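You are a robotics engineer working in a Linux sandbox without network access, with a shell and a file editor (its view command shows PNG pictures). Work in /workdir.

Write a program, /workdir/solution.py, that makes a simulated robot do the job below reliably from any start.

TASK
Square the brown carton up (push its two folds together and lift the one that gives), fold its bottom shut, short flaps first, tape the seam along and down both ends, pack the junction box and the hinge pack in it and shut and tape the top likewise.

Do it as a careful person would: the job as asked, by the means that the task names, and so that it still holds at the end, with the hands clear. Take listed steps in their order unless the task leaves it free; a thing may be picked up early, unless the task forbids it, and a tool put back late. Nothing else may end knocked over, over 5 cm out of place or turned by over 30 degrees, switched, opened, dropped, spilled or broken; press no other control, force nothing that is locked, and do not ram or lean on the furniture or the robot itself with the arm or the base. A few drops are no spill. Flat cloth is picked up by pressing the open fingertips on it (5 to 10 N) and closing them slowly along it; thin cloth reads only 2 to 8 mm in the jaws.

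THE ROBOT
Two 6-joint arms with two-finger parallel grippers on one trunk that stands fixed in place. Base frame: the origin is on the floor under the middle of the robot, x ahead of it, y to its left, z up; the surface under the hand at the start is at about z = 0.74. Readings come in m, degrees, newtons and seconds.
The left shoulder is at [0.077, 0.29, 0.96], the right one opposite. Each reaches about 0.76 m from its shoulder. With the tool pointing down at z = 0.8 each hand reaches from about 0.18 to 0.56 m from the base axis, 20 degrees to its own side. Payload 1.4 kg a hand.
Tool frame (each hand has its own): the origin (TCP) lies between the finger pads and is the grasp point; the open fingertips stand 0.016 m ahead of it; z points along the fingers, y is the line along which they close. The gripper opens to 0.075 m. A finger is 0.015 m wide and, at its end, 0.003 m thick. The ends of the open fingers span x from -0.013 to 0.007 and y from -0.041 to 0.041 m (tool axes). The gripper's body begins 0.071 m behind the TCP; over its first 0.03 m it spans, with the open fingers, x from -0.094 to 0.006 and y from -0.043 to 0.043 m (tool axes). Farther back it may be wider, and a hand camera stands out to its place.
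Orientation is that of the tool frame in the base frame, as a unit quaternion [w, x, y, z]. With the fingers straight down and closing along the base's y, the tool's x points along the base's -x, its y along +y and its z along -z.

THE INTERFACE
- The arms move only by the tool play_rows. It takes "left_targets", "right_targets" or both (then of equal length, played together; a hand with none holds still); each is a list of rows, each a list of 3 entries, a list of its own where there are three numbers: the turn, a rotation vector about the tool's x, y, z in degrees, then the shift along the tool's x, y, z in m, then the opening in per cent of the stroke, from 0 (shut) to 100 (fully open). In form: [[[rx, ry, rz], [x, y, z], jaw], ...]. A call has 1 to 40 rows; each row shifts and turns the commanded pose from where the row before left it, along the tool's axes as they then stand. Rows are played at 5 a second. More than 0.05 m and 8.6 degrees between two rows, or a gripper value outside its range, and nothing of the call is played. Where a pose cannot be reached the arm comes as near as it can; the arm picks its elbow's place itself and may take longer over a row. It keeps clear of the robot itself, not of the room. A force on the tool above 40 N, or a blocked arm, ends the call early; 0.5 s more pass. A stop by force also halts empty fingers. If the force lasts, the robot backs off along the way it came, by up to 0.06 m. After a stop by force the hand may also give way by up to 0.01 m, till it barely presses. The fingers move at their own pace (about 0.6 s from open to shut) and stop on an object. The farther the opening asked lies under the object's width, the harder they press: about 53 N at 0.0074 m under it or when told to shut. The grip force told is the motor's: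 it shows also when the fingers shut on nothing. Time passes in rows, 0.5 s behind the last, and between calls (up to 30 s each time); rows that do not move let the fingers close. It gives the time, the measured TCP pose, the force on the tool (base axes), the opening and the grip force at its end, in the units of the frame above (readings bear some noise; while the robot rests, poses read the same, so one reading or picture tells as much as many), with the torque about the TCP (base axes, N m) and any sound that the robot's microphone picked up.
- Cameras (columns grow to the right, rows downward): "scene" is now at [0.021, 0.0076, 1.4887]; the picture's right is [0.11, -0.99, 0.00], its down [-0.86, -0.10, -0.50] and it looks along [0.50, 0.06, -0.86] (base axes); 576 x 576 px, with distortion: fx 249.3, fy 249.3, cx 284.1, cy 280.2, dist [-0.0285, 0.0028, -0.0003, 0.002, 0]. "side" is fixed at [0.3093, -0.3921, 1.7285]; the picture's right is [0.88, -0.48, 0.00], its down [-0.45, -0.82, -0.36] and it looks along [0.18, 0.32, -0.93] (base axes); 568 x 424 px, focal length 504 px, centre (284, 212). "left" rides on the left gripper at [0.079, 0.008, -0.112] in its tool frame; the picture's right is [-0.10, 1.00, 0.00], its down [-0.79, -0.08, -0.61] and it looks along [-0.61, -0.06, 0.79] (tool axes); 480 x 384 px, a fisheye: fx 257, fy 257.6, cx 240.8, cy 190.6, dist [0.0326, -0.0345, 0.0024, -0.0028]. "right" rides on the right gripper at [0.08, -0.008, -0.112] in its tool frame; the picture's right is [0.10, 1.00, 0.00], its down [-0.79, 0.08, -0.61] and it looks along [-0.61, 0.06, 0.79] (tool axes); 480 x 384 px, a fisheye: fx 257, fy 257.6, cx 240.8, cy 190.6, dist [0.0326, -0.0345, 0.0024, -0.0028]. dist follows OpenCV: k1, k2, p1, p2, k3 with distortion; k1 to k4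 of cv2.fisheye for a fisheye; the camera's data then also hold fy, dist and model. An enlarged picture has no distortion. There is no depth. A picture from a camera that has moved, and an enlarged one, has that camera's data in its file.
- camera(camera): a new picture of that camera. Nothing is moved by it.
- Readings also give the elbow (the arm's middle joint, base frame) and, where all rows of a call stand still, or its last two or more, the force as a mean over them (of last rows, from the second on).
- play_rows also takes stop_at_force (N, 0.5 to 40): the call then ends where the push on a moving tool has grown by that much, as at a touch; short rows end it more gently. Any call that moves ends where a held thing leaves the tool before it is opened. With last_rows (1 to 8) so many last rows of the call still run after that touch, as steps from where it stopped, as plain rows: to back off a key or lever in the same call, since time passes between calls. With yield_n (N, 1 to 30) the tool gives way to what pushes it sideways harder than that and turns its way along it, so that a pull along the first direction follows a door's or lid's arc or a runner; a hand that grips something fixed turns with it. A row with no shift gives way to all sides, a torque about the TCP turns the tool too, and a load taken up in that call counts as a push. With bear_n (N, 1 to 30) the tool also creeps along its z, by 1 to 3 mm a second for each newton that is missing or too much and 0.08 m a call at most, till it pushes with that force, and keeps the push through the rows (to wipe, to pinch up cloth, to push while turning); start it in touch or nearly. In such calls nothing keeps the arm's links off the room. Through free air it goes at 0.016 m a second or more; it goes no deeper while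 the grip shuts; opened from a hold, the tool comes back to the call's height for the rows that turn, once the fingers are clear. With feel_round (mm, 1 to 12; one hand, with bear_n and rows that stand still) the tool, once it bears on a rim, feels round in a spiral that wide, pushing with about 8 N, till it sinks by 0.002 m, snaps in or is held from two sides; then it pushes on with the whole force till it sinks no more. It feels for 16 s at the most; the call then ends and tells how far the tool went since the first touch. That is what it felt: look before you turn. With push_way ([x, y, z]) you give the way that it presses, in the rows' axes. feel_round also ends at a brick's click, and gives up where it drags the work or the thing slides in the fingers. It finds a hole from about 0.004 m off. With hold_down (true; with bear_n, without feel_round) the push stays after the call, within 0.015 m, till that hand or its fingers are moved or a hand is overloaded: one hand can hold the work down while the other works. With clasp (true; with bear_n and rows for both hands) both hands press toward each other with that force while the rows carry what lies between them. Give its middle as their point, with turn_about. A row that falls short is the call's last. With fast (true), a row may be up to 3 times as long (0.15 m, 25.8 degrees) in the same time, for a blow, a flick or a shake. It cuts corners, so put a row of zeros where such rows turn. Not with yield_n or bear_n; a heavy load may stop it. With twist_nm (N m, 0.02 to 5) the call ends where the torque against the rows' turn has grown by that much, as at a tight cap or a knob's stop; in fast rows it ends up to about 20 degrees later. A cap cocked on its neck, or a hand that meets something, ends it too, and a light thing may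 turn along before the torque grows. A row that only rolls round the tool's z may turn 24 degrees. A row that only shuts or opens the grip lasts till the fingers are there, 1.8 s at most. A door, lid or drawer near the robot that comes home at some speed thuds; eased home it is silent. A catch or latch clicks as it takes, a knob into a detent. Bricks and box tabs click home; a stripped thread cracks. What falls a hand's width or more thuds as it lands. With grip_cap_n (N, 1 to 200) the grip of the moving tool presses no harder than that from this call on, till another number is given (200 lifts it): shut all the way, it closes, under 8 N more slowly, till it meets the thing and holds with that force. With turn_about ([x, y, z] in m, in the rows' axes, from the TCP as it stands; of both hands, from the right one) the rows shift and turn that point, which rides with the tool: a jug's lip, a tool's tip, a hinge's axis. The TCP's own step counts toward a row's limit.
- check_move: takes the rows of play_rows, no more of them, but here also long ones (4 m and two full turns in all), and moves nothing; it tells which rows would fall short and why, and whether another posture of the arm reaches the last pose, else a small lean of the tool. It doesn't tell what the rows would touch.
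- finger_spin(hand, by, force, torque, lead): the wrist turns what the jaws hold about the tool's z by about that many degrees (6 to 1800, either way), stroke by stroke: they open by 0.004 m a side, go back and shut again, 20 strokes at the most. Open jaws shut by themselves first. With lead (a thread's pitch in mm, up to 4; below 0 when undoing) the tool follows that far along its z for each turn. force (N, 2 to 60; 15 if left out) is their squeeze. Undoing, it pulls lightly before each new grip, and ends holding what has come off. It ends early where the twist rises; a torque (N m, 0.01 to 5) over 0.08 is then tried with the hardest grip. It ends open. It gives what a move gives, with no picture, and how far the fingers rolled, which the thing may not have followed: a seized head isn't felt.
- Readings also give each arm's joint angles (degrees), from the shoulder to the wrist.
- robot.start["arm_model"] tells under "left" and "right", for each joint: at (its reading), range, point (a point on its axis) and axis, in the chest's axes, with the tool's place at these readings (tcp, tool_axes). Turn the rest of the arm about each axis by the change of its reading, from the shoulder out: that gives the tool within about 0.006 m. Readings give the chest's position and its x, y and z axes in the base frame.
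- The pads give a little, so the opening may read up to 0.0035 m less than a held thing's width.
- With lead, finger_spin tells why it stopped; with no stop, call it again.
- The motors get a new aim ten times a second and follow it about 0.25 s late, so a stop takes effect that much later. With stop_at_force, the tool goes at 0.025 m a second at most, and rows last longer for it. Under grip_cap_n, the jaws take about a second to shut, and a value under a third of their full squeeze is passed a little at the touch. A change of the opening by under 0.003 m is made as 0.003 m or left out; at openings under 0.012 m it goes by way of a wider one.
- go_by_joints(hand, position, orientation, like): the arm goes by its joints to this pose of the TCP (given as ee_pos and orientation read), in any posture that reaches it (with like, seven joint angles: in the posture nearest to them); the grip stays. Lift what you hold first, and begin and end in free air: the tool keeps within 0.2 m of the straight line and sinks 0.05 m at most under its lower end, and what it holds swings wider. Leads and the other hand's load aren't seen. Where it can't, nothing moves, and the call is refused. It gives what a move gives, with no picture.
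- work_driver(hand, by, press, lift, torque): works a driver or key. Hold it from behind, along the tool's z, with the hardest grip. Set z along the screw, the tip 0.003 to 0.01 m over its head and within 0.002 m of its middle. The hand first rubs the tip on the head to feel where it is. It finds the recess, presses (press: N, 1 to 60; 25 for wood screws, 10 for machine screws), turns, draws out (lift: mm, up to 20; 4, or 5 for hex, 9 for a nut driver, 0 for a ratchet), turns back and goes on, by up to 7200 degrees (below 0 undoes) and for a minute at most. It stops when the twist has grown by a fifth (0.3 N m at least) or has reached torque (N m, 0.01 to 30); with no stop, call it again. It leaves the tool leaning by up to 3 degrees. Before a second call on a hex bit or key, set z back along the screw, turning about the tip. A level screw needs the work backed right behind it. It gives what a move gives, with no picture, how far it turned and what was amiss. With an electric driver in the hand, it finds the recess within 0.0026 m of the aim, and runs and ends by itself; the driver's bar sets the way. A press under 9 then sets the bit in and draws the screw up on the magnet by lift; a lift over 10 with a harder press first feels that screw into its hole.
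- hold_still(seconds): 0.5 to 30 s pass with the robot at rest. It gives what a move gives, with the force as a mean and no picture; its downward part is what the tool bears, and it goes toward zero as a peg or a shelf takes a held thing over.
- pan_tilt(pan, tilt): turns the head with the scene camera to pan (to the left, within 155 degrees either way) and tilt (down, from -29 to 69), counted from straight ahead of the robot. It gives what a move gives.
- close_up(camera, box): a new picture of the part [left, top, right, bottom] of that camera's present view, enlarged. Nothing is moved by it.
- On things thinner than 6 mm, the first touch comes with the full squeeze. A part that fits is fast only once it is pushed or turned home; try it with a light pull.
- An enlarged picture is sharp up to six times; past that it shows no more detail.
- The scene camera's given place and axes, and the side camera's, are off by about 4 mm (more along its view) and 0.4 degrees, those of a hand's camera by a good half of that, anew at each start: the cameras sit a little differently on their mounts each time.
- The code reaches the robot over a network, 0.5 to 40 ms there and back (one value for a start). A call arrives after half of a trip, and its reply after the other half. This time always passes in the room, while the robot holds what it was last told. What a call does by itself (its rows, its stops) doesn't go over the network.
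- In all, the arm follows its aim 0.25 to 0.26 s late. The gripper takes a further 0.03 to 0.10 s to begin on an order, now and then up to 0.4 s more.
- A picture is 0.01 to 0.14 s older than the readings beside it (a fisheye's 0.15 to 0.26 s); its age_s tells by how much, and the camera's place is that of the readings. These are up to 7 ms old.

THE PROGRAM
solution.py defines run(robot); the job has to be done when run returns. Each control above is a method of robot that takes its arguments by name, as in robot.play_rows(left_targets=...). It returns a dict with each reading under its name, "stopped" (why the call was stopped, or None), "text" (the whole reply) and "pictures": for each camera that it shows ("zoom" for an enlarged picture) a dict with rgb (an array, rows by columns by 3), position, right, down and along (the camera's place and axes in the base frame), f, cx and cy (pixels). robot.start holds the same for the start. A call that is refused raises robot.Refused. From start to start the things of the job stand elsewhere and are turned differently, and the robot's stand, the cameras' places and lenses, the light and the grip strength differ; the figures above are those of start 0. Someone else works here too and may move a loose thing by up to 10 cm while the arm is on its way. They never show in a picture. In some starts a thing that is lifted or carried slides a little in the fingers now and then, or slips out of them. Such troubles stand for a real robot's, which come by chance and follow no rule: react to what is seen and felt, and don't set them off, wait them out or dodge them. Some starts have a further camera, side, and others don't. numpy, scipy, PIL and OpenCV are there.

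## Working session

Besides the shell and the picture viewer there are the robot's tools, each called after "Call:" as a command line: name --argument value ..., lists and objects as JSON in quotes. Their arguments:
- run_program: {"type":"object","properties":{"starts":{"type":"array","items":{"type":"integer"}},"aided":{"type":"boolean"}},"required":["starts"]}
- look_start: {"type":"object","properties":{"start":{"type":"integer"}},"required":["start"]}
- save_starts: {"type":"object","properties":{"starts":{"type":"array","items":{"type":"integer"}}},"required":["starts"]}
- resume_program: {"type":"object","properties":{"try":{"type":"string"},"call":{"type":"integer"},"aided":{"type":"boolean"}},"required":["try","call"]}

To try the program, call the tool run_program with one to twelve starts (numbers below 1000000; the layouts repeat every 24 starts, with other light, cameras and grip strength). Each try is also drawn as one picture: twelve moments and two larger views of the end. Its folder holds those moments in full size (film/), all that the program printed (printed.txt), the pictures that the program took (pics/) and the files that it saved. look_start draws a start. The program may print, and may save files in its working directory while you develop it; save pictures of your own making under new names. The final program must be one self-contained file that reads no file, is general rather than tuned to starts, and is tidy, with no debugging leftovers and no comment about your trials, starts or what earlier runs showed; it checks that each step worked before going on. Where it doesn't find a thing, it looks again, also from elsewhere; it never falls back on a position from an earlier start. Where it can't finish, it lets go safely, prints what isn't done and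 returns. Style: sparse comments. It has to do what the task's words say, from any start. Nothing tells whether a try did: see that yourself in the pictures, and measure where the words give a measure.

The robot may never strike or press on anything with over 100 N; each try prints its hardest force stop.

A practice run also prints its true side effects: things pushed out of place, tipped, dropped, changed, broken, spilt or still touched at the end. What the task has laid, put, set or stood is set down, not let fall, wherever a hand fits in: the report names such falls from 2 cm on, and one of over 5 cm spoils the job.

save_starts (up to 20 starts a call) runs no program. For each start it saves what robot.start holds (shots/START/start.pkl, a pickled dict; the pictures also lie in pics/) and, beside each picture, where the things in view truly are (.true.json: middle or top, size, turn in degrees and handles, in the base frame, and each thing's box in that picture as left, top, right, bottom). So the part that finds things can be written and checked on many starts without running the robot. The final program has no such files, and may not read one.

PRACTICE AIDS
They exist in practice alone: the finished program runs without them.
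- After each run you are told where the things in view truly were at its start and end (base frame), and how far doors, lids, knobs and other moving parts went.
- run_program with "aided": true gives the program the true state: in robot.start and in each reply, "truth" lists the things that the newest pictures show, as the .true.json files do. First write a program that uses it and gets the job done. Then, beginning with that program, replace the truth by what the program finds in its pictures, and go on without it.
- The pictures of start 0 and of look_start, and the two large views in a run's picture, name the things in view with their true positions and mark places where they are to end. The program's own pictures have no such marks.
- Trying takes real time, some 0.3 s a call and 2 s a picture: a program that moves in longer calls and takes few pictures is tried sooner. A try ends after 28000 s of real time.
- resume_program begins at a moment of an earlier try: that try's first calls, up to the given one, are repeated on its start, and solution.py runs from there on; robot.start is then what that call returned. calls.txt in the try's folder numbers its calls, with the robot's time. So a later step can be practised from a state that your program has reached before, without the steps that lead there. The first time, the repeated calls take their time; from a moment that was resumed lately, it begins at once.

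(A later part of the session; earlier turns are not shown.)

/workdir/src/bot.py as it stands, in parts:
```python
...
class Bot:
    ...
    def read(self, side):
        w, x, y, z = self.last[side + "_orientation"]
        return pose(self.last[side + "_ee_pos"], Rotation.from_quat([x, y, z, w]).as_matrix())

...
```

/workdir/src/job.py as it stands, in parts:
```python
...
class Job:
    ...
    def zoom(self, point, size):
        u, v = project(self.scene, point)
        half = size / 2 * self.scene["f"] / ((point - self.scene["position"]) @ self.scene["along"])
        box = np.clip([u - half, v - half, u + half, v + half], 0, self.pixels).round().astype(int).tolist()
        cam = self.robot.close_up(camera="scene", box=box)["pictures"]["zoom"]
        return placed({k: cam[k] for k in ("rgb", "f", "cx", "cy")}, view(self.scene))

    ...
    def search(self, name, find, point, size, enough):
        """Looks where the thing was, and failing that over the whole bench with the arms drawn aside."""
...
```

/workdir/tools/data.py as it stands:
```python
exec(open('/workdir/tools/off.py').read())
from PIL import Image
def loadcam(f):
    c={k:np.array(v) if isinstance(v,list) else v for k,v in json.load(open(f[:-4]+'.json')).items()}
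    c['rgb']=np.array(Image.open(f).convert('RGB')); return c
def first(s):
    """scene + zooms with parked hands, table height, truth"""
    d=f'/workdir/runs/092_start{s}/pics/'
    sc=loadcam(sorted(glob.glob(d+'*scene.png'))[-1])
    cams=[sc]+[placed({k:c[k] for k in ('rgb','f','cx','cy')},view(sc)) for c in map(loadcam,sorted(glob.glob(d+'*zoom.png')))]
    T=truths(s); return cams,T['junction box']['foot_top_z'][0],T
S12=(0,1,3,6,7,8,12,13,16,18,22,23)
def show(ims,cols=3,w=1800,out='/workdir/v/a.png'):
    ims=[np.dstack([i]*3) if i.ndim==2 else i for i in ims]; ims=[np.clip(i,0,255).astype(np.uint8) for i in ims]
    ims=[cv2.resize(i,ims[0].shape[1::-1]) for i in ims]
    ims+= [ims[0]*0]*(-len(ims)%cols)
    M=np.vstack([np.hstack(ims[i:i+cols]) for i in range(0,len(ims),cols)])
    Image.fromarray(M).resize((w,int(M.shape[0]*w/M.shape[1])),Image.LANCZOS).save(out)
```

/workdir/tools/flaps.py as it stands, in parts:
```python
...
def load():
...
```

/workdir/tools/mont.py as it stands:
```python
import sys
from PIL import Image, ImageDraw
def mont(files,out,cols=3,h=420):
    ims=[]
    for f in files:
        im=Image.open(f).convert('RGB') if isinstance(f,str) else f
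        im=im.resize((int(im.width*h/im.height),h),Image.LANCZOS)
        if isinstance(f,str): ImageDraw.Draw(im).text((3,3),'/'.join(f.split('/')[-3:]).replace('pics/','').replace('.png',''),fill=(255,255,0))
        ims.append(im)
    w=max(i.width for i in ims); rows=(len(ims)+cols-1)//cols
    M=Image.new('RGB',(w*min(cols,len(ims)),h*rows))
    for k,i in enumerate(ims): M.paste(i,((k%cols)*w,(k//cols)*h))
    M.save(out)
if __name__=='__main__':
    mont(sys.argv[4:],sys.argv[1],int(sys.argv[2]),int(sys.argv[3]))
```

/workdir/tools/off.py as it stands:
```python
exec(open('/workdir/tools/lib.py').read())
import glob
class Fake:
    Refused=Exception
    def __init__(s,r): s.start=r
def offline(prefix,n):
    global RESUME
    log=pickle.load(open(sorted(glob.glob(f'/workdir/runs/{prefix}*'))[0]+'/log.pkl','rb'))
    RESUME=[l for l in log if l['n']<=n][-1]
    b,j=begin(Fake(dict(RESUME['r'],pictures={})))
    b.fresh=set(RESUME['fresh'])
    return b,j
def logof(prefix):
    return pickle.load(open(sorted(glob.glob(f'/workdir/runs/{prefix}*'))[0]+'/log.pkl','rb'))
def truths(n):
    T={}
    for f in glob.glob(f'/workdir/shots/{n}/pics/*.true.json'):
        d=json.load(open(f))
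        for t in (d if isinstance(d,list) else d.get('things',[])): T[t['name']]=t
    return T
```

Call:
run_program --starts '[26,28,29,37,38,39,41,43,44,45,46,47]' --aided true

```text
start 26: the program ran to its end; ended at 54 s after 43 calls; force stops 0; side effects: none; picture: runs/120_start26/film.png
truly, at the start (base frame, m): brown carton middle [0.451, -0.108, 0.751], turned -91.0 degrees; junction box middle [0.464, 0.092, 0.771], turned -3.0 degrees; brown carton inside top [0.411, -0.108, 0.823], turned -91.0 degrees; hinge pack middle [0.573, 0.054, 0.767], turned 57.0 degrees; brown carton back bottom flap middle [0.368, -0.247, 0.76], turned to 0.0 degrees (shut 90.0, open 0.0); brown carton front bottom flap middle [0.37, -0.107, 0.751], turned to 0.0 degrees (shut 90.0, open 0.0); brown carton left bottom flap middle [0.374, -0.077, 0.758], turned to 0.0 degrees (shut 90.0, open 0.0); brown carton back wall middle [0.449, -0.248, 0.76], turned to 178.0 degrees (shut 90.0, open 0.0); brown carton left wall middle [0.451, -0.078, 0.758], turned to 2.0 degrees (shut 90.0, open 0.0); brown carton back top flap middle [0.53, -0.249, 0.76], turned to 0.0 degrees (shut 90.0, open 0.0); brown carton front top flap middle [0.532, -0.109, 0.751], turned to 0.0 degrees (shut 90.0, open 0.0); brown carton left top flap middle [0.529, -0.079, 0.758], turned to 0.0 degrees (shut 90.0, open 0.0); red tape gun middle [0.415, -0.498, 0.779], turned 11.0 degrees; leaflet middle [0.757, -0.242, 0.882], turned -103.0 degrees
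truly, at the end (base frame, m): junction box middle [0.464, 0.092, 0.771], turned -3.0 degrees; brown carton inside top [0.411, -0.108, 0.823], turned -91.0 degrees; hinge pack middle [0.573, 0.054, 0.767], turned 57.0 degrees; red tape gun middle [0.415, -0.498, 0.779], turned 11.0 degrees; brown carton right bottom flap middle [0.371, -0.277, 0.754], turned to -0.0 degrees (shut 90.0, open 0.0); brown carton back bottom flap middle [0.368, -0.247, 0.76], turned to 0.0 degrees (shut 90.0, open 0.0)
truly, parts that move: brown carton back bottom flap turns from 90 (shut) to 0 (open) degrees: 0 at the start, 0 to 0 on the way, 0 at the end; brown carton front bottom flap turns from 90 (shut) to 0 (open) degrees: 0 at the start, 0 to 0 on the way, 0 at the end; brown carton left bottom flap turns from 90 (shut) to 0 (open) degrees: 0 at the start, 0 to 0 on the way, 0 at the end; brown carton back wall turns from 90 (shut) to 0 (open) degrees: 178 at the start, 178 to 178 on the way, 178 at the end; brown carton left wall turns from 90 (shut) to 0 (open) degrees: 2 at the start, 2 to 2 on the way, 2 at the end; brown carton back top flap turns from 90 (shut) to 0 (open) degrees: 0 at the start, 0 to 0 on the way, 0 at the end; brown carton front top flap turns from 90 (shut) to 0 (open) degrees: 0 at the start, 0 to 0 on the way, 0 at the end; brown carton left top flap turns from 90 (shut) to 0 (open) degrees: 0 at the start, 0 to 0 on the way, 0 at the end

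start 28: the program ran to its end; ended at 54 s after 43 calls; force stops 0; side effects: none; picture: runs/120_start28/film.png
truly, at the start (base frame, m): brown carton middle [0.497, -0.076, 0.736], turned -59.0 degrees; junction box middle [0.411, 0.196, 0.755], turned -165.0 degrees; brown carton inside top [0.463, -0.096, 0.807], turned -59.0 degrees; hinge pack middle [0.579, 0.193, 0.751], turned -120.0 degrees; red tape gun middle [0.558, -0.368, 0.763], turned -9.0 degrees; brown carton right bottom flap middle [0.518, -0.262, 0.738], turned to -0.0 degrees (shut 90.0, open 0.0); brown carton back bottom flap middle [0.499, -0.238, 0.744], turned to 0.0 degrees (shut 90.0, open 0.0)
truly, at the end (base frame, m): brown carton middle [0.497, -0.076, 0.736], turned -59.0 degrees; junction box middle [0.411, 0.196, 0.755], turned -165.0 degrees; brown carton inside top [0.463, -0.096, 0.807], turned -59.0 degrees; hinge pack middle [0.579, 0.193, 0.751], turned -120.0 degrees
truly, parts that move: brown carton right bottom flap turns from 90 (shut) to 0 (open) degrees: -0 at the start, -0 to -0 on the way, -0 at the end; brown carton back bottom flap turns from 90 (shut) to 0 (open) degrees: 0 at the start, 0 to 0 on the way, 0 at the end; brown carton back wall turns from 90 (shut) to 0 (open) degrees: 178 at the start, 178 to 178 on the way, 178 at the end; brown carton left top flap turns from 90 (shut) to 0 (open) degrees: 0 at the start, 0 to 0 on the way, 0 at the end; brown carton front bottom flap turns from 90 (shut) to 0 (open) degrees: 0 at the start, 0 to 0 on the way, 0 at the end; brown carton left wall turns from 90 (shut) to 0 (open) degrees: 2 at the start, 2 to 2 on the way, 2 at the end; brown carton left bottom flap turns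 from 90 (shut) to 0 (open) degrees: 0 at the start, 0 to 0 on the way, 0 at the end; brown carton front top flap turns from 90 (shut) to 0 (open) degrees: 0 at the start, 0 to 0 on the way, 0 at the end

start 29: the program ran to its end; ended at 55 s after 43 calls; force stops 0; side effects: none; picture: runs/120_start29/film.png
truly, at the start (base frame, m): brown carton middle [0.451, -0.142, 0.745], turned -101.0 degrees; junction box middle [0.484, 0.085, 0.764], turned 159.0 degrees; brown carton inside top [0.412, -0.134, 0.817], turned -101.0 degrees; hinge pack middle [0.627, 0.098, 0.76], turned -151.0 degrees; brown carton back bottom flap middle [0.343, -0.263, 0.754], turned to 0.0 degrees (shut 90.0, open 0.0); brown carton back wall middle [0.423, -0.279, 0.754], turned to 178.0 degrees (shut 90.0, open 0.0); brown carton right bottom flap middle [0.341, -0.293, 0.747], turned to -0.0 degrees (shut 90.0, open 0.0); brown carton front bottom flap middle [0.371, -0.126, 0.745], turned to 0.0 degrees (shut 90.0, open 0.0); brown carton left bottom flap middle [0.381, -0.097, 0.751], turned to 0.0 degrees (shut 90.0, open 0.0); brown carton back top flap middle [0.503, -0.295, 0.754], turned to 0.0 degrees (shut 90.0, open 0.0); brown carton left wall middle [0.457, -0.113, 0.751], turned to 2.0 degrees (shut 90.0, open 0.0); brown carton front top flap middle [0.531, -0.158, 0.745], turned to 0.0 degrees (shut 90.0, open 0.0); brown carton left top flap middle [0.533, -0.128, 0.751], turned to 0.0 degrees (shut 90.0, open 0.0); red tape gun middle [0.431, -0.527, 0.772], turned -1.0 degrees
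truly, at the end (base frame, m): brown carton middle [0.451, -0.142, 0.745], turned -101.0 degrees; junction box middle [0.484, 0.085, 0.764], turned 159.0 degrees; brown carton inside top [0.412, -0.134, 0.817], turned -101.0 degrees; hinge pack middle [0.627, 0.098, 0.76], turned -151.0 degrees; brown carton right bottom flap middle [0.341, -0.293, 0.747], turned to -0.0 degrees (shut 90.0, open 0.0); brown carton back bottom flap middle [0.343, -0.263, 0.754], turned to 0.0 degrees (shut 90.0, open 0.0); red tape gun middle [0.431, -0.527, 0.772], turned -1.0 degrees; brown carton right wall middle [0.417, -0.309, 0.747], turned to 2.0 degrees (shut 90.0, open 0.0)
truly, parts that move: brown carton back bottom flap turns from 90 (shut) to 0 (open) degrees: 0 at the start, 0 to 0 on the way, 0 at the end; brown carton back wall turns from 90 (shut) to 0 (open) degrees: 178 at the start, 178 to 178 on the way, 178 at the end; brown carton right bottom flap turns from 90 (shut) to 0 (open) degrees: -0 at the start, -0 to -0 on the way, -0 at the end; brown carton front bottom flap turns from 90 (shut) to 0 (open) degrees: 0 at the start, 0 to 0 on the way, 0 at the end; brown carton left bottom flap turns from 90 (shut) to 0 (open) degrees: 0 at the start, 0 to 0 on the way, 0 at the end; brown carton back top flap turns from 90 (shut) to 0 (open) degrees: 0 at the start, 0 to 0 on the way, 0 at the end; brown carton left wall turns from 90 (shut) to 0 (open) degrees: 2 at the start, 2 to 2 on the way, 2 at the end; brown carton front top flap turns from 90 (shut) to 0 (open) degrees: 0 at the start, 0 to 0 on the way, 0 at the end

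start 37: the program ran to its end; ended at 55 s after 43 calls; force stops 0; side effects: none; picture: runs/120_start37/film.png
truly, at the start (base frame, m): brown carton middle [0.513, -0.072, 0.745], turned -68.0 degrees; junction box middle [0.408, 0.182, 0.764], turned -131.0 degrees; brown carton inside top [0.476, -0.086, 0.817], turned -68.0 degrees; hinge pack middle [0.588, 0.184, 0.76], turned -113.0 degrees; red tape gun middle [0.524, -0.426, 0.772], turned -8.0 degrees; brown carton right bottom flap middle [0.504, -0.258, 0.747], turned to -0.0 degrees (shut 90.0, open 0.0); brown carton back bottom flap middle [0.489, -0.232, 0.754], turned to 0.0 degrees (shut 90.0, open 0.0); brown carton back wall middle [0.565, -0.201, 0.754], turned to 178.0 degrees (shut 90.0, open 0.0)
truly, at the end (base frame, m): brown carton middle [0.513, -0.072, 0.745], turned -68.0 degrees; junction box middle [0.435, 0.256, 0.764], turned -130.0 degrees; brown carton inside top [0.476, -0.086, 0.817], turned -68.0 degrees; hinge pack middle [0.588, 0.184, 0.76], turned -113.0 degrees
truly, parts that move: brown carton right bottom flap turns from 90 (shut) to 0 (open) degrees: -0 at the start, -0 to -0 on the way, -0 at the end; brown carton back bottom flap turns from 90 (shut) to 0 (open) degrees: 0 at the start, 0 to 0 on the way, 0 at the end; brown carton back wall turns from 90 (shut) to 0 (open) degrees: 178 at the start, 178 to 178 on the way, 178 at the end; brown carton left wall turns from 90 (shut) to 0 (open) degrees: 2 at the start, 2 to 2 on the way, 2 at the end; brown carton front bottom flap turns from 90 (shut) to 0 (open) degrees: 0 at the start, 0 to 0 on the way, 0 at the end; brown carton left bottom flap turns from 90 (shut) to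 0 (open) degrees: 0 at the start, 0 to 0 on the way, 0 at the end; brown carton left top flap turns from 90 (shut) to 0 (open) degrees: 0 at the start, 0 to 0 on the way, 0 at the end; brown carton front top flap turns from 90 (shut) to 0 (open) degrees: 0 at the start, 0 to 0 on the way, 0 at the end

start 38: the program ran to its end; ended at 54 s after 43 calls; force stops 0; side effects: none; picture: runs/120_start38/film.png
truly, at the start (base frame, m): brown carton middle [0.482, -0.132, 0.741], turned -112.0 degrees; junction box middle [0.366, 0.198, 0.76], turned -108.0 degrees; brown carton inside top [0.445, -0.116, 0.812], turned -112.0 degrees; hinge pack middle [0.49, 0.199, 0.756], turned 26.0 degrees; brown carton back bottom flap middle [0.353, -0.23, 0.749], turned to 0.0 degrees (shut 90.0, open 0.0); brown carton right bottom flap middle [0.345, -0.259, 0.743], turned to -0.0 degrees (shut 90.0, open 0.0); brown carton front bottom flap middle [0.407, -0.1, 0.741], turned to 0.0 degrees (shut 90.0, open 0.0); brown carton left bottom flap middle [0.422, -0.074, 0.747], turned to 0.0 degrees (shut 90.0, open 0.0); brown carton back wall middle [0.428, -0.261, 0.749], turned to 178.0 degrees (shut 90.0, open 0.0); brown carton left wall middle [0.493, -0.104, 0.747], turned to 2.0 degrees (shut 90.0, open 0.0); brown carton back top flap middle [0.504, -0.292, 0.749], turned to 0.0 degrees (shut 90.0, open 0.0); brown carton front top flap middle [0.557, -0.163, 0.741], turned to 0.0 degrees (shut 90.0, open 0.0); brown carton left top flap middle [0.565, -0.133, 0.747], turned to 0.0 degrees (shut 90.0, open 0.0); red tape gun middle [0.524, -0.459, 0.768], turned 20.0 degrees
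truly, at the end (base frame, m): brown carton middle [0.482, -0.132, 0.741], turned -112.0 degrees; junction box middle [0.366, 0.198, 0.76], turned -108.0 degrees; brown carton inside top [0.445, -0.116, 0.812], turned -112.0 degrees; hinge pack middle [0.49, 0.199, 0.756], turned 26.0 degrees; brown carton right bottom flap middle [0.345, -0.259, 0.743], turned to -0.0 degrees (shut 90.0, open 0.0); brown carton back bottom flap middle [0.353, -0.23, 0.749], turned to 0.0 degrees (shut 90.0, open 0.0); brown carton right wall middle [0.417, -0.289, 0.743], turned to 2.0 degrees (shut 90.0, open 0.0)
truly, parts that move: brown carton back bottom flap turns from 90 (shut) to 0 (open) degrees: 0 at the start, 0 to 0 on the way, 0 at the end; brown carton right bottom flap turns from 90 (shut) to 0 (open) degrees: -0 at the start, -0 to -0 on the way, -0 at the end; brown carton front bottom flap turns from 90 (shut) to 0 (open) degrees: 0 at the start, 0 to 0 on the way, 0 at the end; brown carton left bottom flap turns from 90 (shut) to 0 (open) degrees: 0 at the start, 0 to 0 on the way, 0 at the end; brown carton back wall turns from 90 (shut) to 0 (open) degrees: 178 at the start, 178 to 178 on the way, 178 at the end; brown carton left wall turns from 90 (shut) to 0 (open) degrees: 2 at the start, 2 to 2 on the way, 2 at the end; brown carton back top flap turns from 90 (shut) to 0 (open) degrees: 0 at the start, 0 to 0 on the way, 0 at the end; brown carton front top flap turns from 90 (shut) to 0 (open) degrees: 0 at the start, 0 to 0 on the way, 0 at the end

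start 39: the program ran to its end; ended at 54 s after 43 calls; force stops 0; side effects: none; picture: runs/120_start39/film.png
truly, at the start (base frame, m): brown carton middle [0.47, -0.144, 0.745], turned -87.0 degrees; junction box middle [0.493, 0.123, 0.764], turned 64.0 degrees; brown carton inside top [0.43, -0.146, 0.817], turned -87.0 degrees; hinge pack middle [0.606, 0.137, 0.76], turned 145.0 degrees; brown carton front bottom flap middle [0.388, -0.148, 0.745], turned to 0.0 degrees (shut 90.0, open 0.0); brown carton left bottom flap middle [0.39, -0.118, 0.751], turned to 0.0 degrees (shut 90.0, open 0.0); brown carton back bottom flap middle [0.397, -0.288, 0.754], turned to 0.0 degrees (shut 90.0, open 0.0); brown carton left wall middle [0.468, -0.114, 0.751], turned to 2.0 degrees (shut 90.0, open 0.0); brown carton back wall middle [0.478, -0.283, 0.754], turned to 178.0 degrees (shut 90.0, open 0.0); brown carton left top flap middle [0.545, -0.109, 0.751], turned to 0.0 degrees (shut 90.0, open 0.0); brown carton front top flap middle [0.551, -0.139, 0.745], turned to 0.0 degrees (shut 90.0, open 0.0); brown carton back top flap middle [0.559, -0.278, 0.754], turned to 0.0 degrees (shut 90.0, open 0.0); red tape gun middle [0.449, -0.501, 0.772], turned -13.0 degrees
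truly, at the end (base frame, m): brown carton middle [0.47, -0.144, 0.745], turned -87.0 degrees; junction box middle [0.493, 0.123, 0.764], turned 64.0 degrees; brown carton inside top [0.43, -0.146, 0.817], turned -87.0 degrees; hinge pack middle [0.606, 0.137, 0.76], turned 145.0 degrees; red tape gun middle [0.449, -0.501, 0.772], turned -13.0 degrees; brown carton right bottom flap middle [0.402, -0.318, 0.748], turned to -0.0 degrees (shut 90.0, open 0.0); brown carton back bottom flap middle [0.397, -0.288, 0.754], turned to 0.0 degrees (shut 90.0, open 0.0)
truly, parts that move: brown carton front bottom flap turns from 90 (shut) to 0 (open) degrees: 0 at the start, 0 to 0 on the way, 0 at the end; brown carton left bottom flap turns from 90 (shut) to 0 (open) degrees: 0 at the start, 0 to 0 on the way, 0 at the end; brown carton back bottom flap turns from 90 (shut) to 0 (open) degrees: 0 at the start, 0 to 0 on the way, 0 at the end; brown carton left wall turns from 90 (shut) to 0 (open) degrees: 2 at the start, 2 to 2 on the way, 2 at the end; brown carton back wall turns from 90 (shut) to 0 (open) degrees: 178 at the start, 178 to 178 on the way, 178 at the end; brown carton left top flap turns from 90 (shut) to 0 (open) degrees: 0 at the start, 0 to 0 on the way, 0 at the end; brown carton front top flap turns from 90 (shut) to 0 (open) degrees: 0 at the start, 0 to 0 on the way, 0 at the end; brown carton back top flap turns from 90 (shut) to 0 (open) degrees: 0 at the start, 0 to 0 on the way, 0 at the end

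start 41: the program ran to its end; ended at 53 s after 43 calls; force stops 0; side effects: none; picture: runs/120_start41/film.png
truly, at the start (base frame, m): brown carton middle [0.496, -0.148, 0.746], turned -88.0 degrees; junction box middle [0.432, 0.146, 0.765], turned 65.0 degrees; brown carton inside top [0.456, -0.15, 0.818], turned -88.0 degrees; hinge pack middle [0.571, 0.169, 0.761], turned 31.0 degrees; brown carton back bottom flap middle [0.419, -0.291, 0.755], turned to 0.0 degrees (shut 90.0, open 0.0); red tape gun middle [0.497, -0.504, 0.773], turned 24.0 degrees; brown carton back wall middle [0.5, -0.288, 0.755], turned to 178.0 degrees (shut 90.0, open 0.0)
truly, at the end (base frame, m): brown carton middle [0.496, -0.148, 0.746], turned -88.0 degrees; junction box middle [0.432, 0.146, 0.765], turned 65.0 degrees; brown carton inside top [0.456, -0.15, 0.818], turned -88.0 degrees; hinge pack middle [0.571, 0.169, 0.761], turned 31.0 degrees; brown carton right bottom flap middle [0.424, -0.321, 0.749], turned to -0.0 degrees (shut 90.0, open 0.0); brown carton back bottom flap middle [0.419, -0.291, 0.755], turned to 0.0 degrees (shut 90.0, open 0.0)
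truly, parts that move: brown carton back bottom flap turns from 90 (shut) to 0 (open) degrees: 0 at the start, 0 to 0 on the way, 0 at the end; brown carton back wall turns from 90 (shut) to 0 (open) degrees: 178 at the start, 178 to 178 on the way, 178 at the end; brown carton front bottom flap turns from 90 (shut) to 0 (open) degrees: 0 at the start, 0 to 0 on the way, 0 at the end; brown carton back top flap turns from 90 (shut) to 0 (open) degrees: 0 at the start, 0 to 0 on the way, 0 at the end; brown carton left bottom flap turns from 90 (shut) to 0 (open) degrees: 0 at the start, 0 to 0 on the way, 0 at the end; brown carton left wall turns from 90 (shut) to 0 (open) degrees: 2 at the start, 2 to 2 on the way, 2 at the end; brown carton front top flap turns from 90 (shut) to 0 (open) degrees: 0 at the start, 0 to 0 on the way, 0 at the end; brown carton left top flap turns from 90 (shut) to 0 (open) degrees: 0 at the start, 0 to 0 on the way, 0 at the end

start 43: the program ran to its end; ended at 55 s after 43 calls; force stops 0; side effects: none; picture: runs/120_start43/film.png
truly, at the start (base frame, m): brown carton middle [0.398, -0.022, 0.737], turned -95.0 degrees; junction box middle [0.356, 0.209, 0.757], turned -91.0 degrees; brown carton inside top [0.359, -0.019, 0.809], turned -95.0 degrees; hinge pack middle [0.478, 0.175, 0.753], turned 53.0 degrees; brown carton back bottom flap middle [0.306, -0.155, 0.746], turned to 0.0 degrees (shut 90.0, open 0.0); brown carton back wall middle [0.387, -0.162, 0.746], turned to 178.0 degrees (shut 90.0, open 0.0); brown carton front bottom flap middle [0.317, -0.016, 0.737], turned to 0.0 degrees (shut 90.0, open 0.0); brown carton left bottom flap middle [0.323, 0.014, 0.744], turned to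 0.0 degrees (shut 90.0, open 0.0); brown carton left wall middle [0.401, 0.008, 0.744], turned to 2.0 degrees (shut 90.0, open 0.0); brown carton back top flap middle [0.468, -0.168, 0.746], turned to 0.0 degrees (shut 90.0, open 0.0); brown carton front top flap middle [0.479, -0.029, 0.737], turned to 0.0 degrees (shut 90.0, open 0.0); brown carton left top flap middle [0.478, 0.002, 0.744], turned to 0.0 degrees (shut 90.0, open 0.0); red tape gun middle [0.489, -0.459, 0.765], turned 30.0 degrees
truly, at the end (base frame, m): junction box middle [0.356, 0.209, 0.757], turned -91.0 degrees; brown carton inside top [0.359, -0.019, 0.809], turned -95.0 degrees; hinge pack middle [0.441, 0.132, 0.753], turned 54.0 degrees; brown carton right bottom flap middle [0.308, -0.186, 0.74], turned to -0.0 degrees (shut 90.0, open 0.0)
truly, parts that move: brown carton back bottom flap turns from 90 (shut) to 0 (open) degrees: 0 at the start, 0 to 0 on the way, 0 at the end; brown carton back wall turns from 90 (shut) to 0 (open) degrees: 178 at the start, 178 to 178 on the way, 178 at the end; brown carton front bottom flap turns from 90 (shut) to 0 (open) degrees: 0 at the start, 0 to 0 on the way, 0 at the end; brown carton left bottom flap turns from 90 (shut) to 0 (open) degrees: 0 at the start, 0 to 0 on the way, 0 at the end; brown carton left wall turns from 90 (shut) to 0 (open) degrees: 2 at the start, 2 to 2 on the way, 2 at the end; brown carton back top flap turns from 90 (shut) to 0 (open) degrees: 0 at the start, 0 to 0 on the way, 0 at the end; brown carton front top flap turns from 90 (shut) to 0 (open) degrees: 0 at the start, 0 to 0 on the way, 0 at the end; brown carton left top flap turns from 90 (shut) to 0 (open) degrees: 0 at the start, 0 to 0 on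 the way, 0 at the end

start 44: the program ran to its end; ended at 55 s after 43 calls; force stops 0; side effects: none; picture: runs/120_start44/film.png
truly, at the start (base frame, m): brown carton middle [0.548, -0.132, 0.742], turned -121.0 degrees; junction box middle [0.504, 0.087, 0.761], turned 63.0 degrees; brown carton inside top [0.514, -0.112, 0.814], turned -121.0 degrees; hinge pack middle [0.679, 0.094, 0.757], turned -127.0 degrees; brown carton back bottom flap middle [0.407, -0.211, 0.751], turned to 0.0 degrees (shut 90.0, open 0.0); brown carton right bottom flap middle [0.395, -0.239, 0.745], turned to -0.0 degrees (shut 90.0, open 0.0); brown carton back wall middle [0.477, -0.252, 0.751], turned to 178.0 degrees (shut 90.0, open 0.0); brown carton front bottom flap middle [0.478, -0.091, 0.742], turned to 0.0 degrees (shut 90.0, open 0.0); brown carton left bottom flap middle [0.496, -0.067, 0.749], turned to 0.0 degrees (shut 90.0, open 0.0); brown carton back top flap middle [0.547, -0.294, 0.751], turned to 0.0 degrees (shut 90.0, open 0.0); brown carton left wall middle [0.563, -0.106, 0.749], turned to 2.0 degrees (shut 90.0, open 0.0); brown carton front top flap middle [0.618, -0.173, 0.742], turned to 0.0 degrees (shut 90.0, open 0.0); brown carton left top flap middle [0.63, -0.145, 0.749], turned to 0.0 degrees (shut 90.0, open 0.0); red tape gun middle [0.451, -0.544, 0.769], turned -14.0 degrees
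truly, at the end (base frame, m): junction box middle [0.504, 0.087, 0.761], turned 63.0 degrees; brown carton inside top [0.514, -0.112, 0.814], turned -121.0 degrees; hinge pack middle [0.679, 0.094, 0.757], turned -127.0 degrees; red tape gun middle [0.451, -0.544, 0.769], turned -14.0 degrees
truly, parts that move: brown carton back bottom flap turns from 90 (shut) to 0 (open) degrees: 0 at the start, 0 to 0 on the way, 0 at the end; brown carton right bottom flap turns from 90 (shut) to 0 (open) degrees: -0 at the start, -0 to -0 on the way, -0 at the end; brown carton back wall turns from 90 (shut) to 0 (open) degrees: 178 at the start, 178 to 178 on the way, 178 at the end; brown carton front bottom flap turns from 90 (shut) to 0 (open) degrees: 0 at the start, 0 to 0 on the way, 0 at the end; brown carton left bottom flap turns from 90 (shut) to 0 (open) degrees: 0 at the start, 0 to 0 on the way, 0 at the end; brown carton back top flap turns from 90 (shut) to 0 (open) degrees: 0 at the start, 0 to 0 on the way, 0 at the end; brown carton left wall turns from 90 (shut) to 0 (open) degrees: 2 at the start, 2 to 2 on the way, 2 at the end; brown carton front top flap turns from 90 (shut) to 0 (open) degrees: 0 at the start, 0 to 0 on the way, 0 at the end

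start 45: the program ran to its end; ended at 56 s after 43 calls; force stops 0; side effects: none; picture: runs/120_start45/film.png
truly, at the start (base frame, m): brown carton middle [0.417, -0.077, 0.74], turned -122.0 degrees; junction box middle [0.338, 0.137, 0.759], turned 1.0 degrees; brown carton inside top [0.383, -0.056, 0.812], turned -122.0 degrees; hinge pack middle [0.478, 0.152, 0.755], turned 95.0 degrees; brown carton back wall middle [0.342, -0.195, 0.749], turned to 178.0 degrees (shut 90.0, open 0.0); brown carton back bottom flap middle [0.273, -0.152, 0.749], turned to 0.0 degrees (shut 90.0, open 0.0); brown carton back top flap middle [0.411, -0.238, 0.749], turned to 0.0 degrees (shut 90.0, open 0.0); brown carton right bottom flap middle [0.261, -0.18, 0.742], turned to -0.0 degrees (shut 90.0, open 0.0); brown carton left wall middle [0.433, -0.051, 0.746], turned to 2.0 degrees (shut 90.0, open 0.0); brown carton front bottom flap middle [0.348, -0.034, 0.74], turned to 0.0 degrees (shut 90.0, open 0.0); brown carton front top flap middle [0.486, -0.12, 0.74], turned to 0.0 degrees (shut 90.0, open 0.0); brown carton left bottom flap middle [0.367, -0.01, 0.746], turned to 0.0 degrees (shut 90.0, open 0.0); brown carton left top flap middle [0.498, -0.092, 0.746], turned to 0.0 degrees (shut 90.0, open 0.0); leaflet middle [0.67, -0.097, 0.871], turned -93.0 degrees; red tape gun middle [0.444, -0.514, 0.767], turned -24.0 degrees
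truly, at the end (base frame, m): junction box middle [0.338, 0.137, 0.759], turned 1.0 degrees; brown carton inside top [0.383, -0.056, 0.812], turned -122.0 degrees; hinge pack middle [0.478, 0.152, 0.755], turned 95.0 degrees; red tape gun middle [0.444, -0.514, 0.767], turned -24.0 degrees; brown carton right wall middle [0.326, -0.221, 0.742], turned to 2.0 degrees (shut 90.0, open 0.0); brown carton right bottom flap middle [0.261, -0.18, 0.742], turned to -0.0 degrees (shut 90.0, open 0.0); brown carton right top flap middle [0.392, -0.262, 0.742], turned to -0.0 degrees (shut 90.0, open 0.0)
truly, parts that move: brown carton back wall turns from 90 (shut) to 0 (open) degrees: 178 at the start, 178 to 178 on the way, 178 at the end; brown carton back bottom flap turns from 90 (shut) to 0 (open) degrees: 0 at the start, 0 to 0 on the way, 0 at the end; brown carton back top flap turns from 90 (shut) to 0 (open) degrees: 0 at the start, 0 to 0 on the way, 0 at the end; brown carton right bottom flap turns from 90 (shut) to 0 (open) degrees: -0 at the start, -0 to -0 on the way, -0 at the end; brown carton left wall turns from 90 (shut) to 0 (open) degrees: 2 at the start, 2 to 2 on the way, 2 at the end; brown carton front bottom flap turns from 90 (shut) to 0 (open) degrees: 0 at the start, 0 to 0 on the way, 0 at the end; brown carton front top flap turns from 90 (shut) to 0 (open) degrees: 0 at the start, 0 to 0 on the way, 0 at the end; brown carton left bottom flap turns from 90 (shut) to 0 (open) degrees: 0 at the start, 0 to 0 on the way, 0 at the end

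start 46: the program ran to its end; ended at 54 s after 43 calls; force stops 0; side effects: none; picture: runs/120_start46/film.png
truly, at the start (base frame, m): brown carton middle [0.423, -0.138, 0.748], turned -38.0 degrees; junction box middle [0.473, 0.183, 0.767], turned 28.0 degrees; brown carton inside top [0.399, -0.169, 0.82], turned -38.0 degrees; hinge pack middle [0.608, 0.173, 0.763], turned -123.0 degrees; brown carton left bottom flap middle [0.352, -0.181, 0.755], turned to 0.0 degrees (shut 90.0, open 0.0); brown carton front bottom flap middle [0.373, -0.202, 0.748], turned to 0.0 degrees (shut 90.0, open 0.0); brown carton left wall middle [0.399, -0.119, 0.755], turned to 2.0 degrees (shut 90.0, open 0.0); brown carton back bottom flap middle [0.484, -0.288, 0.757], turned to 0.0 degrees (shut 90.0, open 0.0); brown carton left top flap middle [0.447, -0.058, 0.755], turned to 0.0 degrees (shut 90.0, open 0.0); brown carton front top flap middle [0.473, -0.074, 0.748], turned to 0.0 degrees (shut 90.0, open 0.0); brown carton back wall middle [0.533, -0.224, 0.757], turned to 178.0 degrees (shut 90.0, open 0.0); brown carton back top flap middle [0.583, -0.159, 0.757], turned to 0.0 degrees (shut 90.0, open 0.0); red tape gun middle [0.412, -0.466, 0.775], turned 1.0 degrees
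truly, at the end (base frame, m): brown carton middle [0.423, -0.138, 0.748], turned -38.0 degrees; junction box middle [0.473, 0.183, 0.767], turned 28.0 degrees; brown carton inside top [0.399, -0.169, 0.82], turned -38.0 degrees; hinge pack middle [0.608, 0.173, 0.763], turned -123.0 degrees; red tape gun middle [0.412, -0.467, 0.775], turned 1.0 degrees
truly, parts that move: brown carton left bottom flap turns from 90 (shut) to 0 (open) degrees: 0 at the start, 0 to 0 on the way, 0 at the end; brown carton front bottom flap turns from 90 (shut) to 0 (open) degrees: 0 at the start, 0 to 0 on the way, 0 at the end; brown carton left wall turns from 90 (shut) to 0 (open) degrees: 2 at the start, 2 to 2 on the way, 2 at the end; brown carton back bottom flap turns from 90 (shut) to 0 (open) degrees: 0 at the start, 0 to 0 on the way, 0 at the end; brown carton left top flap turns from 90 (shut) to 0 (open) degrees: 0 at the start, 0 to 0 on the way, 0 at the end; brown carton front top flap turns from 90 (shut) to 0 (open) degrees: 0 at the start, 0 to 0 on the way, 0 at the end; brown carton back wall turns from 90 (shut) to 0 (open) degrees: 178 at the start, 178 to 178 on the way, 178 at the end; brown carton back top flap turns from 90 (shut) to 0 (open) degrees: 0 at the start, 0 to 0 on the way, 0 at the end

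start 47: the program ran to its end; ended at 54 s after 43 calls; force stops 0; side effects: none; picture: runs/120_start47/film.png
truly, at the start (base frame, m): brown carton middle [0.444, -0.166, 0.741], turned -75.0 degrees; junction box middle [0.509, 0.003, 0.76], turned -160.0 degrees; brown carton inside top [0.405, -0.176, 0.812], turned -75.0 degrees; hinge pack middle [0.618, -0.035, 0.756], turned -118.0 degrees; brown carton front bottom flap middle [0.365, -0.187, 0.741], turned to 0.0 degrees (shut 90.0, open 0.0); brown carton left bottom flap middle [0.361, -0.157, 0.747], turned to 0.0 degrees (shut 90.0, open 0.0); brown carton back bottom flap middle [0.401, -0.322, 0.749], turned to 0.0 degrees (shut 90.0, open 0.0); brown carton left wall middle [0.436, -0.137, 0.747], turned to 2.0 degrees (shut 90.0, open 0.0); brown carton back wall middle [0.479, -0.301, 0.749], turned to 178.0 degrees (shut 90.0, open 0.0); brown carton left top flap middle [0.511, -0.117, 0.747], turned to 0.0 degrees (shut 90.0, open 0.0); brown carton front top flap middle [0.522, -0.145, 0.741], turned to 0.0 degrees (shut 90.0, open 0.0); brown carton back top flap middle [0.558, -0.281, 0.749], turned to 0.0 degrees (shut 90.0, open 0.0)
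truly, at the end (base frame, m): brown carton middle [0.444, -0.166, 0.741], turned -75.0 degrees; junction box middle [0.509, 0.003, 0.76], turned -160.0 degrees; brown carton inside top [0.405, -0.176, 0.812], turned -75.0 degrees; hinge pack middle [0.618, -0.035, 0.756], turned -118.0 degrees; red tape gun middle [0.36, -0.654, 0.768], turned 9.0 degrees; brown carton back bottom flap middle [0.401, -0.322, 0.749], turned to 0.0 degrees (shut 90.0, open 0.0); brown carton right bottom flap middle [0.412, -0.35, 0.743], turned to -0.0 degrees (shut 90.0, open 0.0)
truly, parts that move: brown carton front bottom flap turns from 90 (shut) to 0 (open) degrees: 0 at the start, 0 to 0 on the way, 0 at the end; brown carton left bottom flap turns from 90 (shut) to 0 (open) degrees: 0 at the start, 0 to 0 on the way, 0 at the end; brown carton back bottom flap turns from 90 (shut) to 0 (open) degrees: 0 at the start, 0 to 0 on the way, 0 at the end; brown carton left wall turns from 90 (shut) to 0 (open) degrees: 2 at the start, 2 to 2 on the way, 2 at the end; brown carton back wall turns from 90 (shut) to 0 (open) degrees: 178 at the start, 178 to 178 on the way, 178 at the end; brown carton left top flap turns from 90 (shut) to 0 (open) degrees: 0 at the start, 0 to 0 on the way, 0 at the end; brown carton front top flap turns from 90 (shut) to 0 (open) degrees: 0 at the start, 0 to 0 on the way, 0 at the end; brown carton back top flap turns from 90 (shut) to 0 (open) degrees: 0 at the start, 0 to 0 on the way, 0 at the end
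```

```bash
cd /workdir && cat > tools/mklay.py <<'E'
import pickle,glob,re
LAY=pickle.load(open('/workdir/tools/layouts.pkl','rb')); got={}
for d in sorted(glob.glob('/workdir/runs/1*_start*'))[::-1]:
    m=re.search(r'start(\d+)$',d)
    if not m or int(m[1])%24 in got: continue
    try: L=pickle.load(open(d+'/log.pkl','rb'))
    except Exception: continue
    e=[e for e in L if e['job'] and 'gun_place' in e['job'] and e['n']<50]
    if e: got[int(m[1])%24]=d[-12:]; LAY[int(m[1])%24]={k:v for k,v in e[0]['job'].items() if k!='shots'}
print(sorted(set(range(24))-set(got)))
pickle.dump(LAY,open('/workdir/tools/layouts.pkl','wb'))
E
python3 tools/mklay.py; grep -h '!!\|<\|Err' runs/120*/out.txt | cut -c1-200; python3 tools/park.py
```

```text
[]
```

View /workdir/v/a.png

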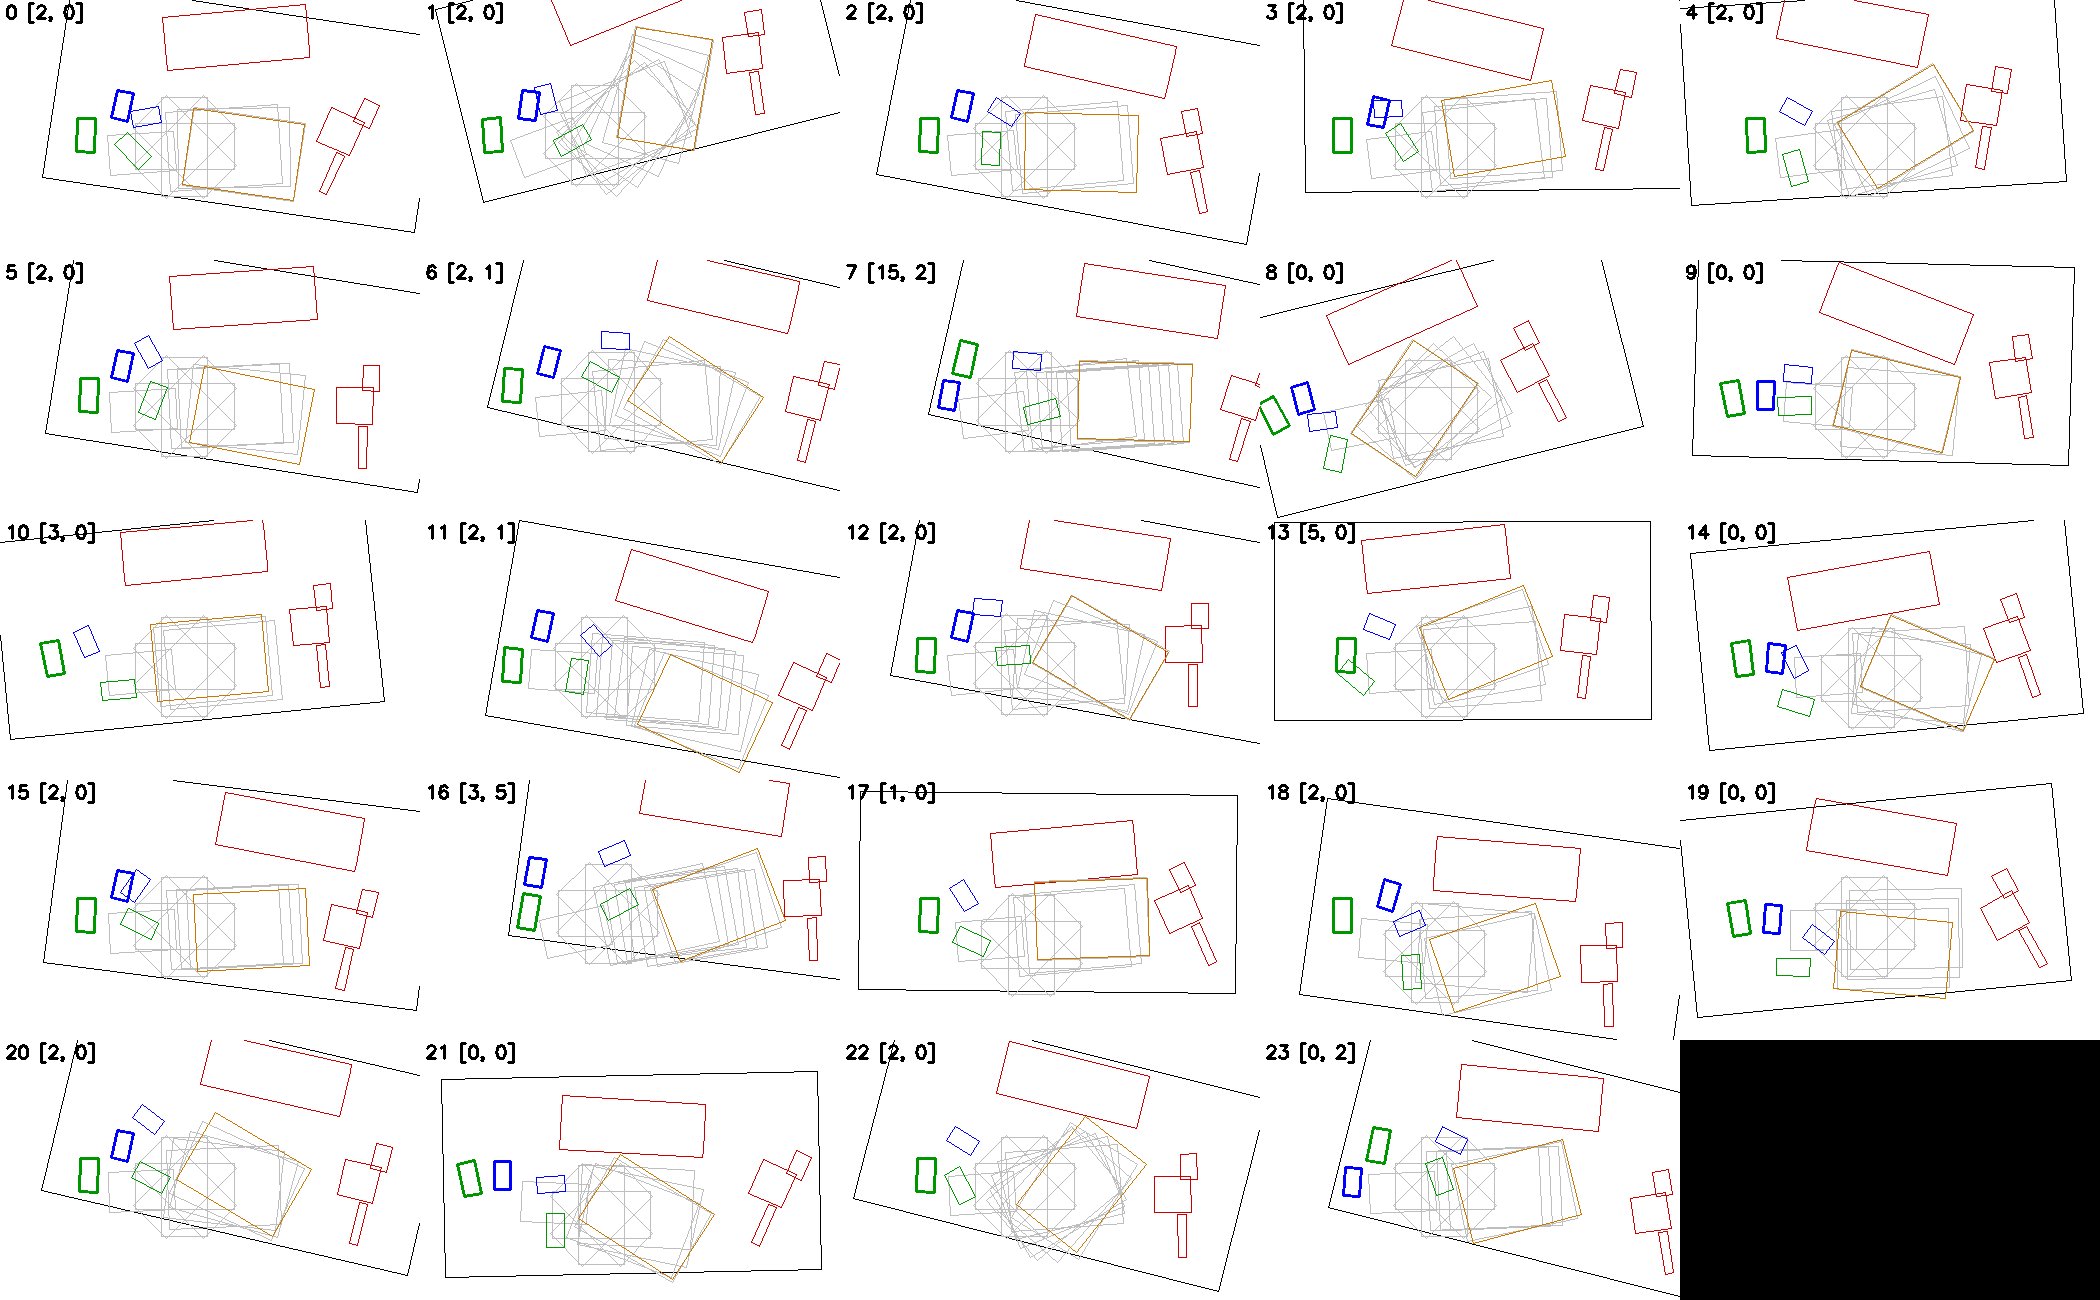

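```bash
cd /workdir && sed -n '/DONE turn the carton/,/DONE pack/p' runs/119_start4/out.txt | cut -c1-150 | grep -v '^\[' ; grep -h -B2 -A2 'route.* -1$' runs/119_start{2,9}/out.txt | cut -c1-170 | head -30; ls runs/119_start4/in*.png; python3 - <<'E'
exec(open('/workdir/tools/data.py').read())
ims=[np.array(Image.open(f)) for f in sorted(glob.glob('runs/119_start4/in*.png'))]
ims+=[pickle.load(open('runs/119_start5/see389.pkl','rb'))['cam']['rgb']]
fs=sorted(glob.glob('runs/119_start5/pics/*zoom.png'))
print([f[-12:-9] for f in sorted(glob.glob('runs/119_start5/pics/*left.png'))][-4:],[f[-12:-9] for f in sorted(glob.glob('runs/119_start4/pics/*left.png'))][-4:])
E
```

```text
DONE turn the carton over 336 574
grasp 0.1 1 (0, 30, 0)
grasp 0.1 0 (0, 0, 0)
draw left 0.0 [0.     0.0225 0.016 ] [ 0.49 -0.1  -0.87]
343 hinge pack 580,193,767 -120.0 0 pad -6,4,5 F 0,-1,4 
344 hinge pack 489,219,767 -119.0 0 pad -9,1,5 F 4,-1,3 
grasp 1.04 0 (0, 6, 0)
351 taken L-198,-45,-148 F0,-1,1 o49
355 down L-176,-44,-158 F-1,1,0 o49
grasp 0.4 7 (0, 12, 0)
367 taken L-176,-46,-159 F0,-1,1 o50
371 down L-35,-15,27 F-4,4,3 o50
contents 0.0056
376 hinge pack -37,-23,27 128.0 0 
!! again junction box 1.288832664489746
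<junction box 1.28> grasp 0.45 1 (0, 12, 0)
386 taken L-257,-37,-224 F0,0,1 o54
390 down L-23,-4,-25 F-5,2,4 o54
contents 0.007
395 junction box -19,-20,-27 128.0 3 
DONE pack the goods 395 690
<carton 0.89> [393] see [ 0.477 -0.022] -108 err [ 4 -1 -9] [0 0 0] a 88/87 f [0 0 0 0]/[ 1 1 1 -1]
fold {'left': np.int64(16), 'right': np.int64(16)}
!! route left 3.2 -1
396 touch L-81,88,13 F-1,1,1 o49 R85,95,9 F-3,-2,1 o38
397 fold 10 2.5 f90,90,90,90,1,10,1,10 L-76,88,12 F-2,4,1 o37 R78,95,10 F-2,-4,0 o38
--
507 turned 48 K475,27,783 ypr48,0,90 a89 L-45,11,-92 F2,-1,-2 o0 R64,11,110 F-4,-2,2 o0
[508] see [0.483 0.027] -132 err [ 7 1 -5] [0 0 1] a 89/89 f [90 90 90 90]/[90 90 90 90]
!! route left 4.7 -1
!! route right 3.6 -1
509 ready K472,27,783 ypr46,0,90 a89 L113,7,-89 F0,0,0 o75 R-122,6,93 F0,0,1 o75
510 clamped K475,26,783 ypr45,0,90 a89 L75,9,-57 F-3,4,1 o75 R-78,17,49 F-4,-5,3 o75
runs/119_start4/in376.png
runs/119_start4/in395.png
['404', '416', '421', '433'] ['411', '422', '431', '442']
```

```bash
cd /workdir && ls runs/119_start5/pics/43[4-9]*png runs/119_start4/pics/42[3-9]*png; python3 tools/mont.py v/a.png 3 440 runs/119_start4/in*.png $(ls runs/119_start4/pics/42[3-9]*zoom.png | tail -1) $(ls runs/119_start5/pics/43[4-9]*zoom.png | head -3)
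```

```text
runs/119_start4/pics/425_zoom.png
runs/119_start4/pics/426_zoom.png
runs/119_start4/pics/428_zoom.png
runs/119_start4/pics/429_zoom.png
runs/119_start5/pics/434_zoom.png
runs/119_start5/pics/436_zoom.png
runs/119_start5/pics/437_zoom.png
```

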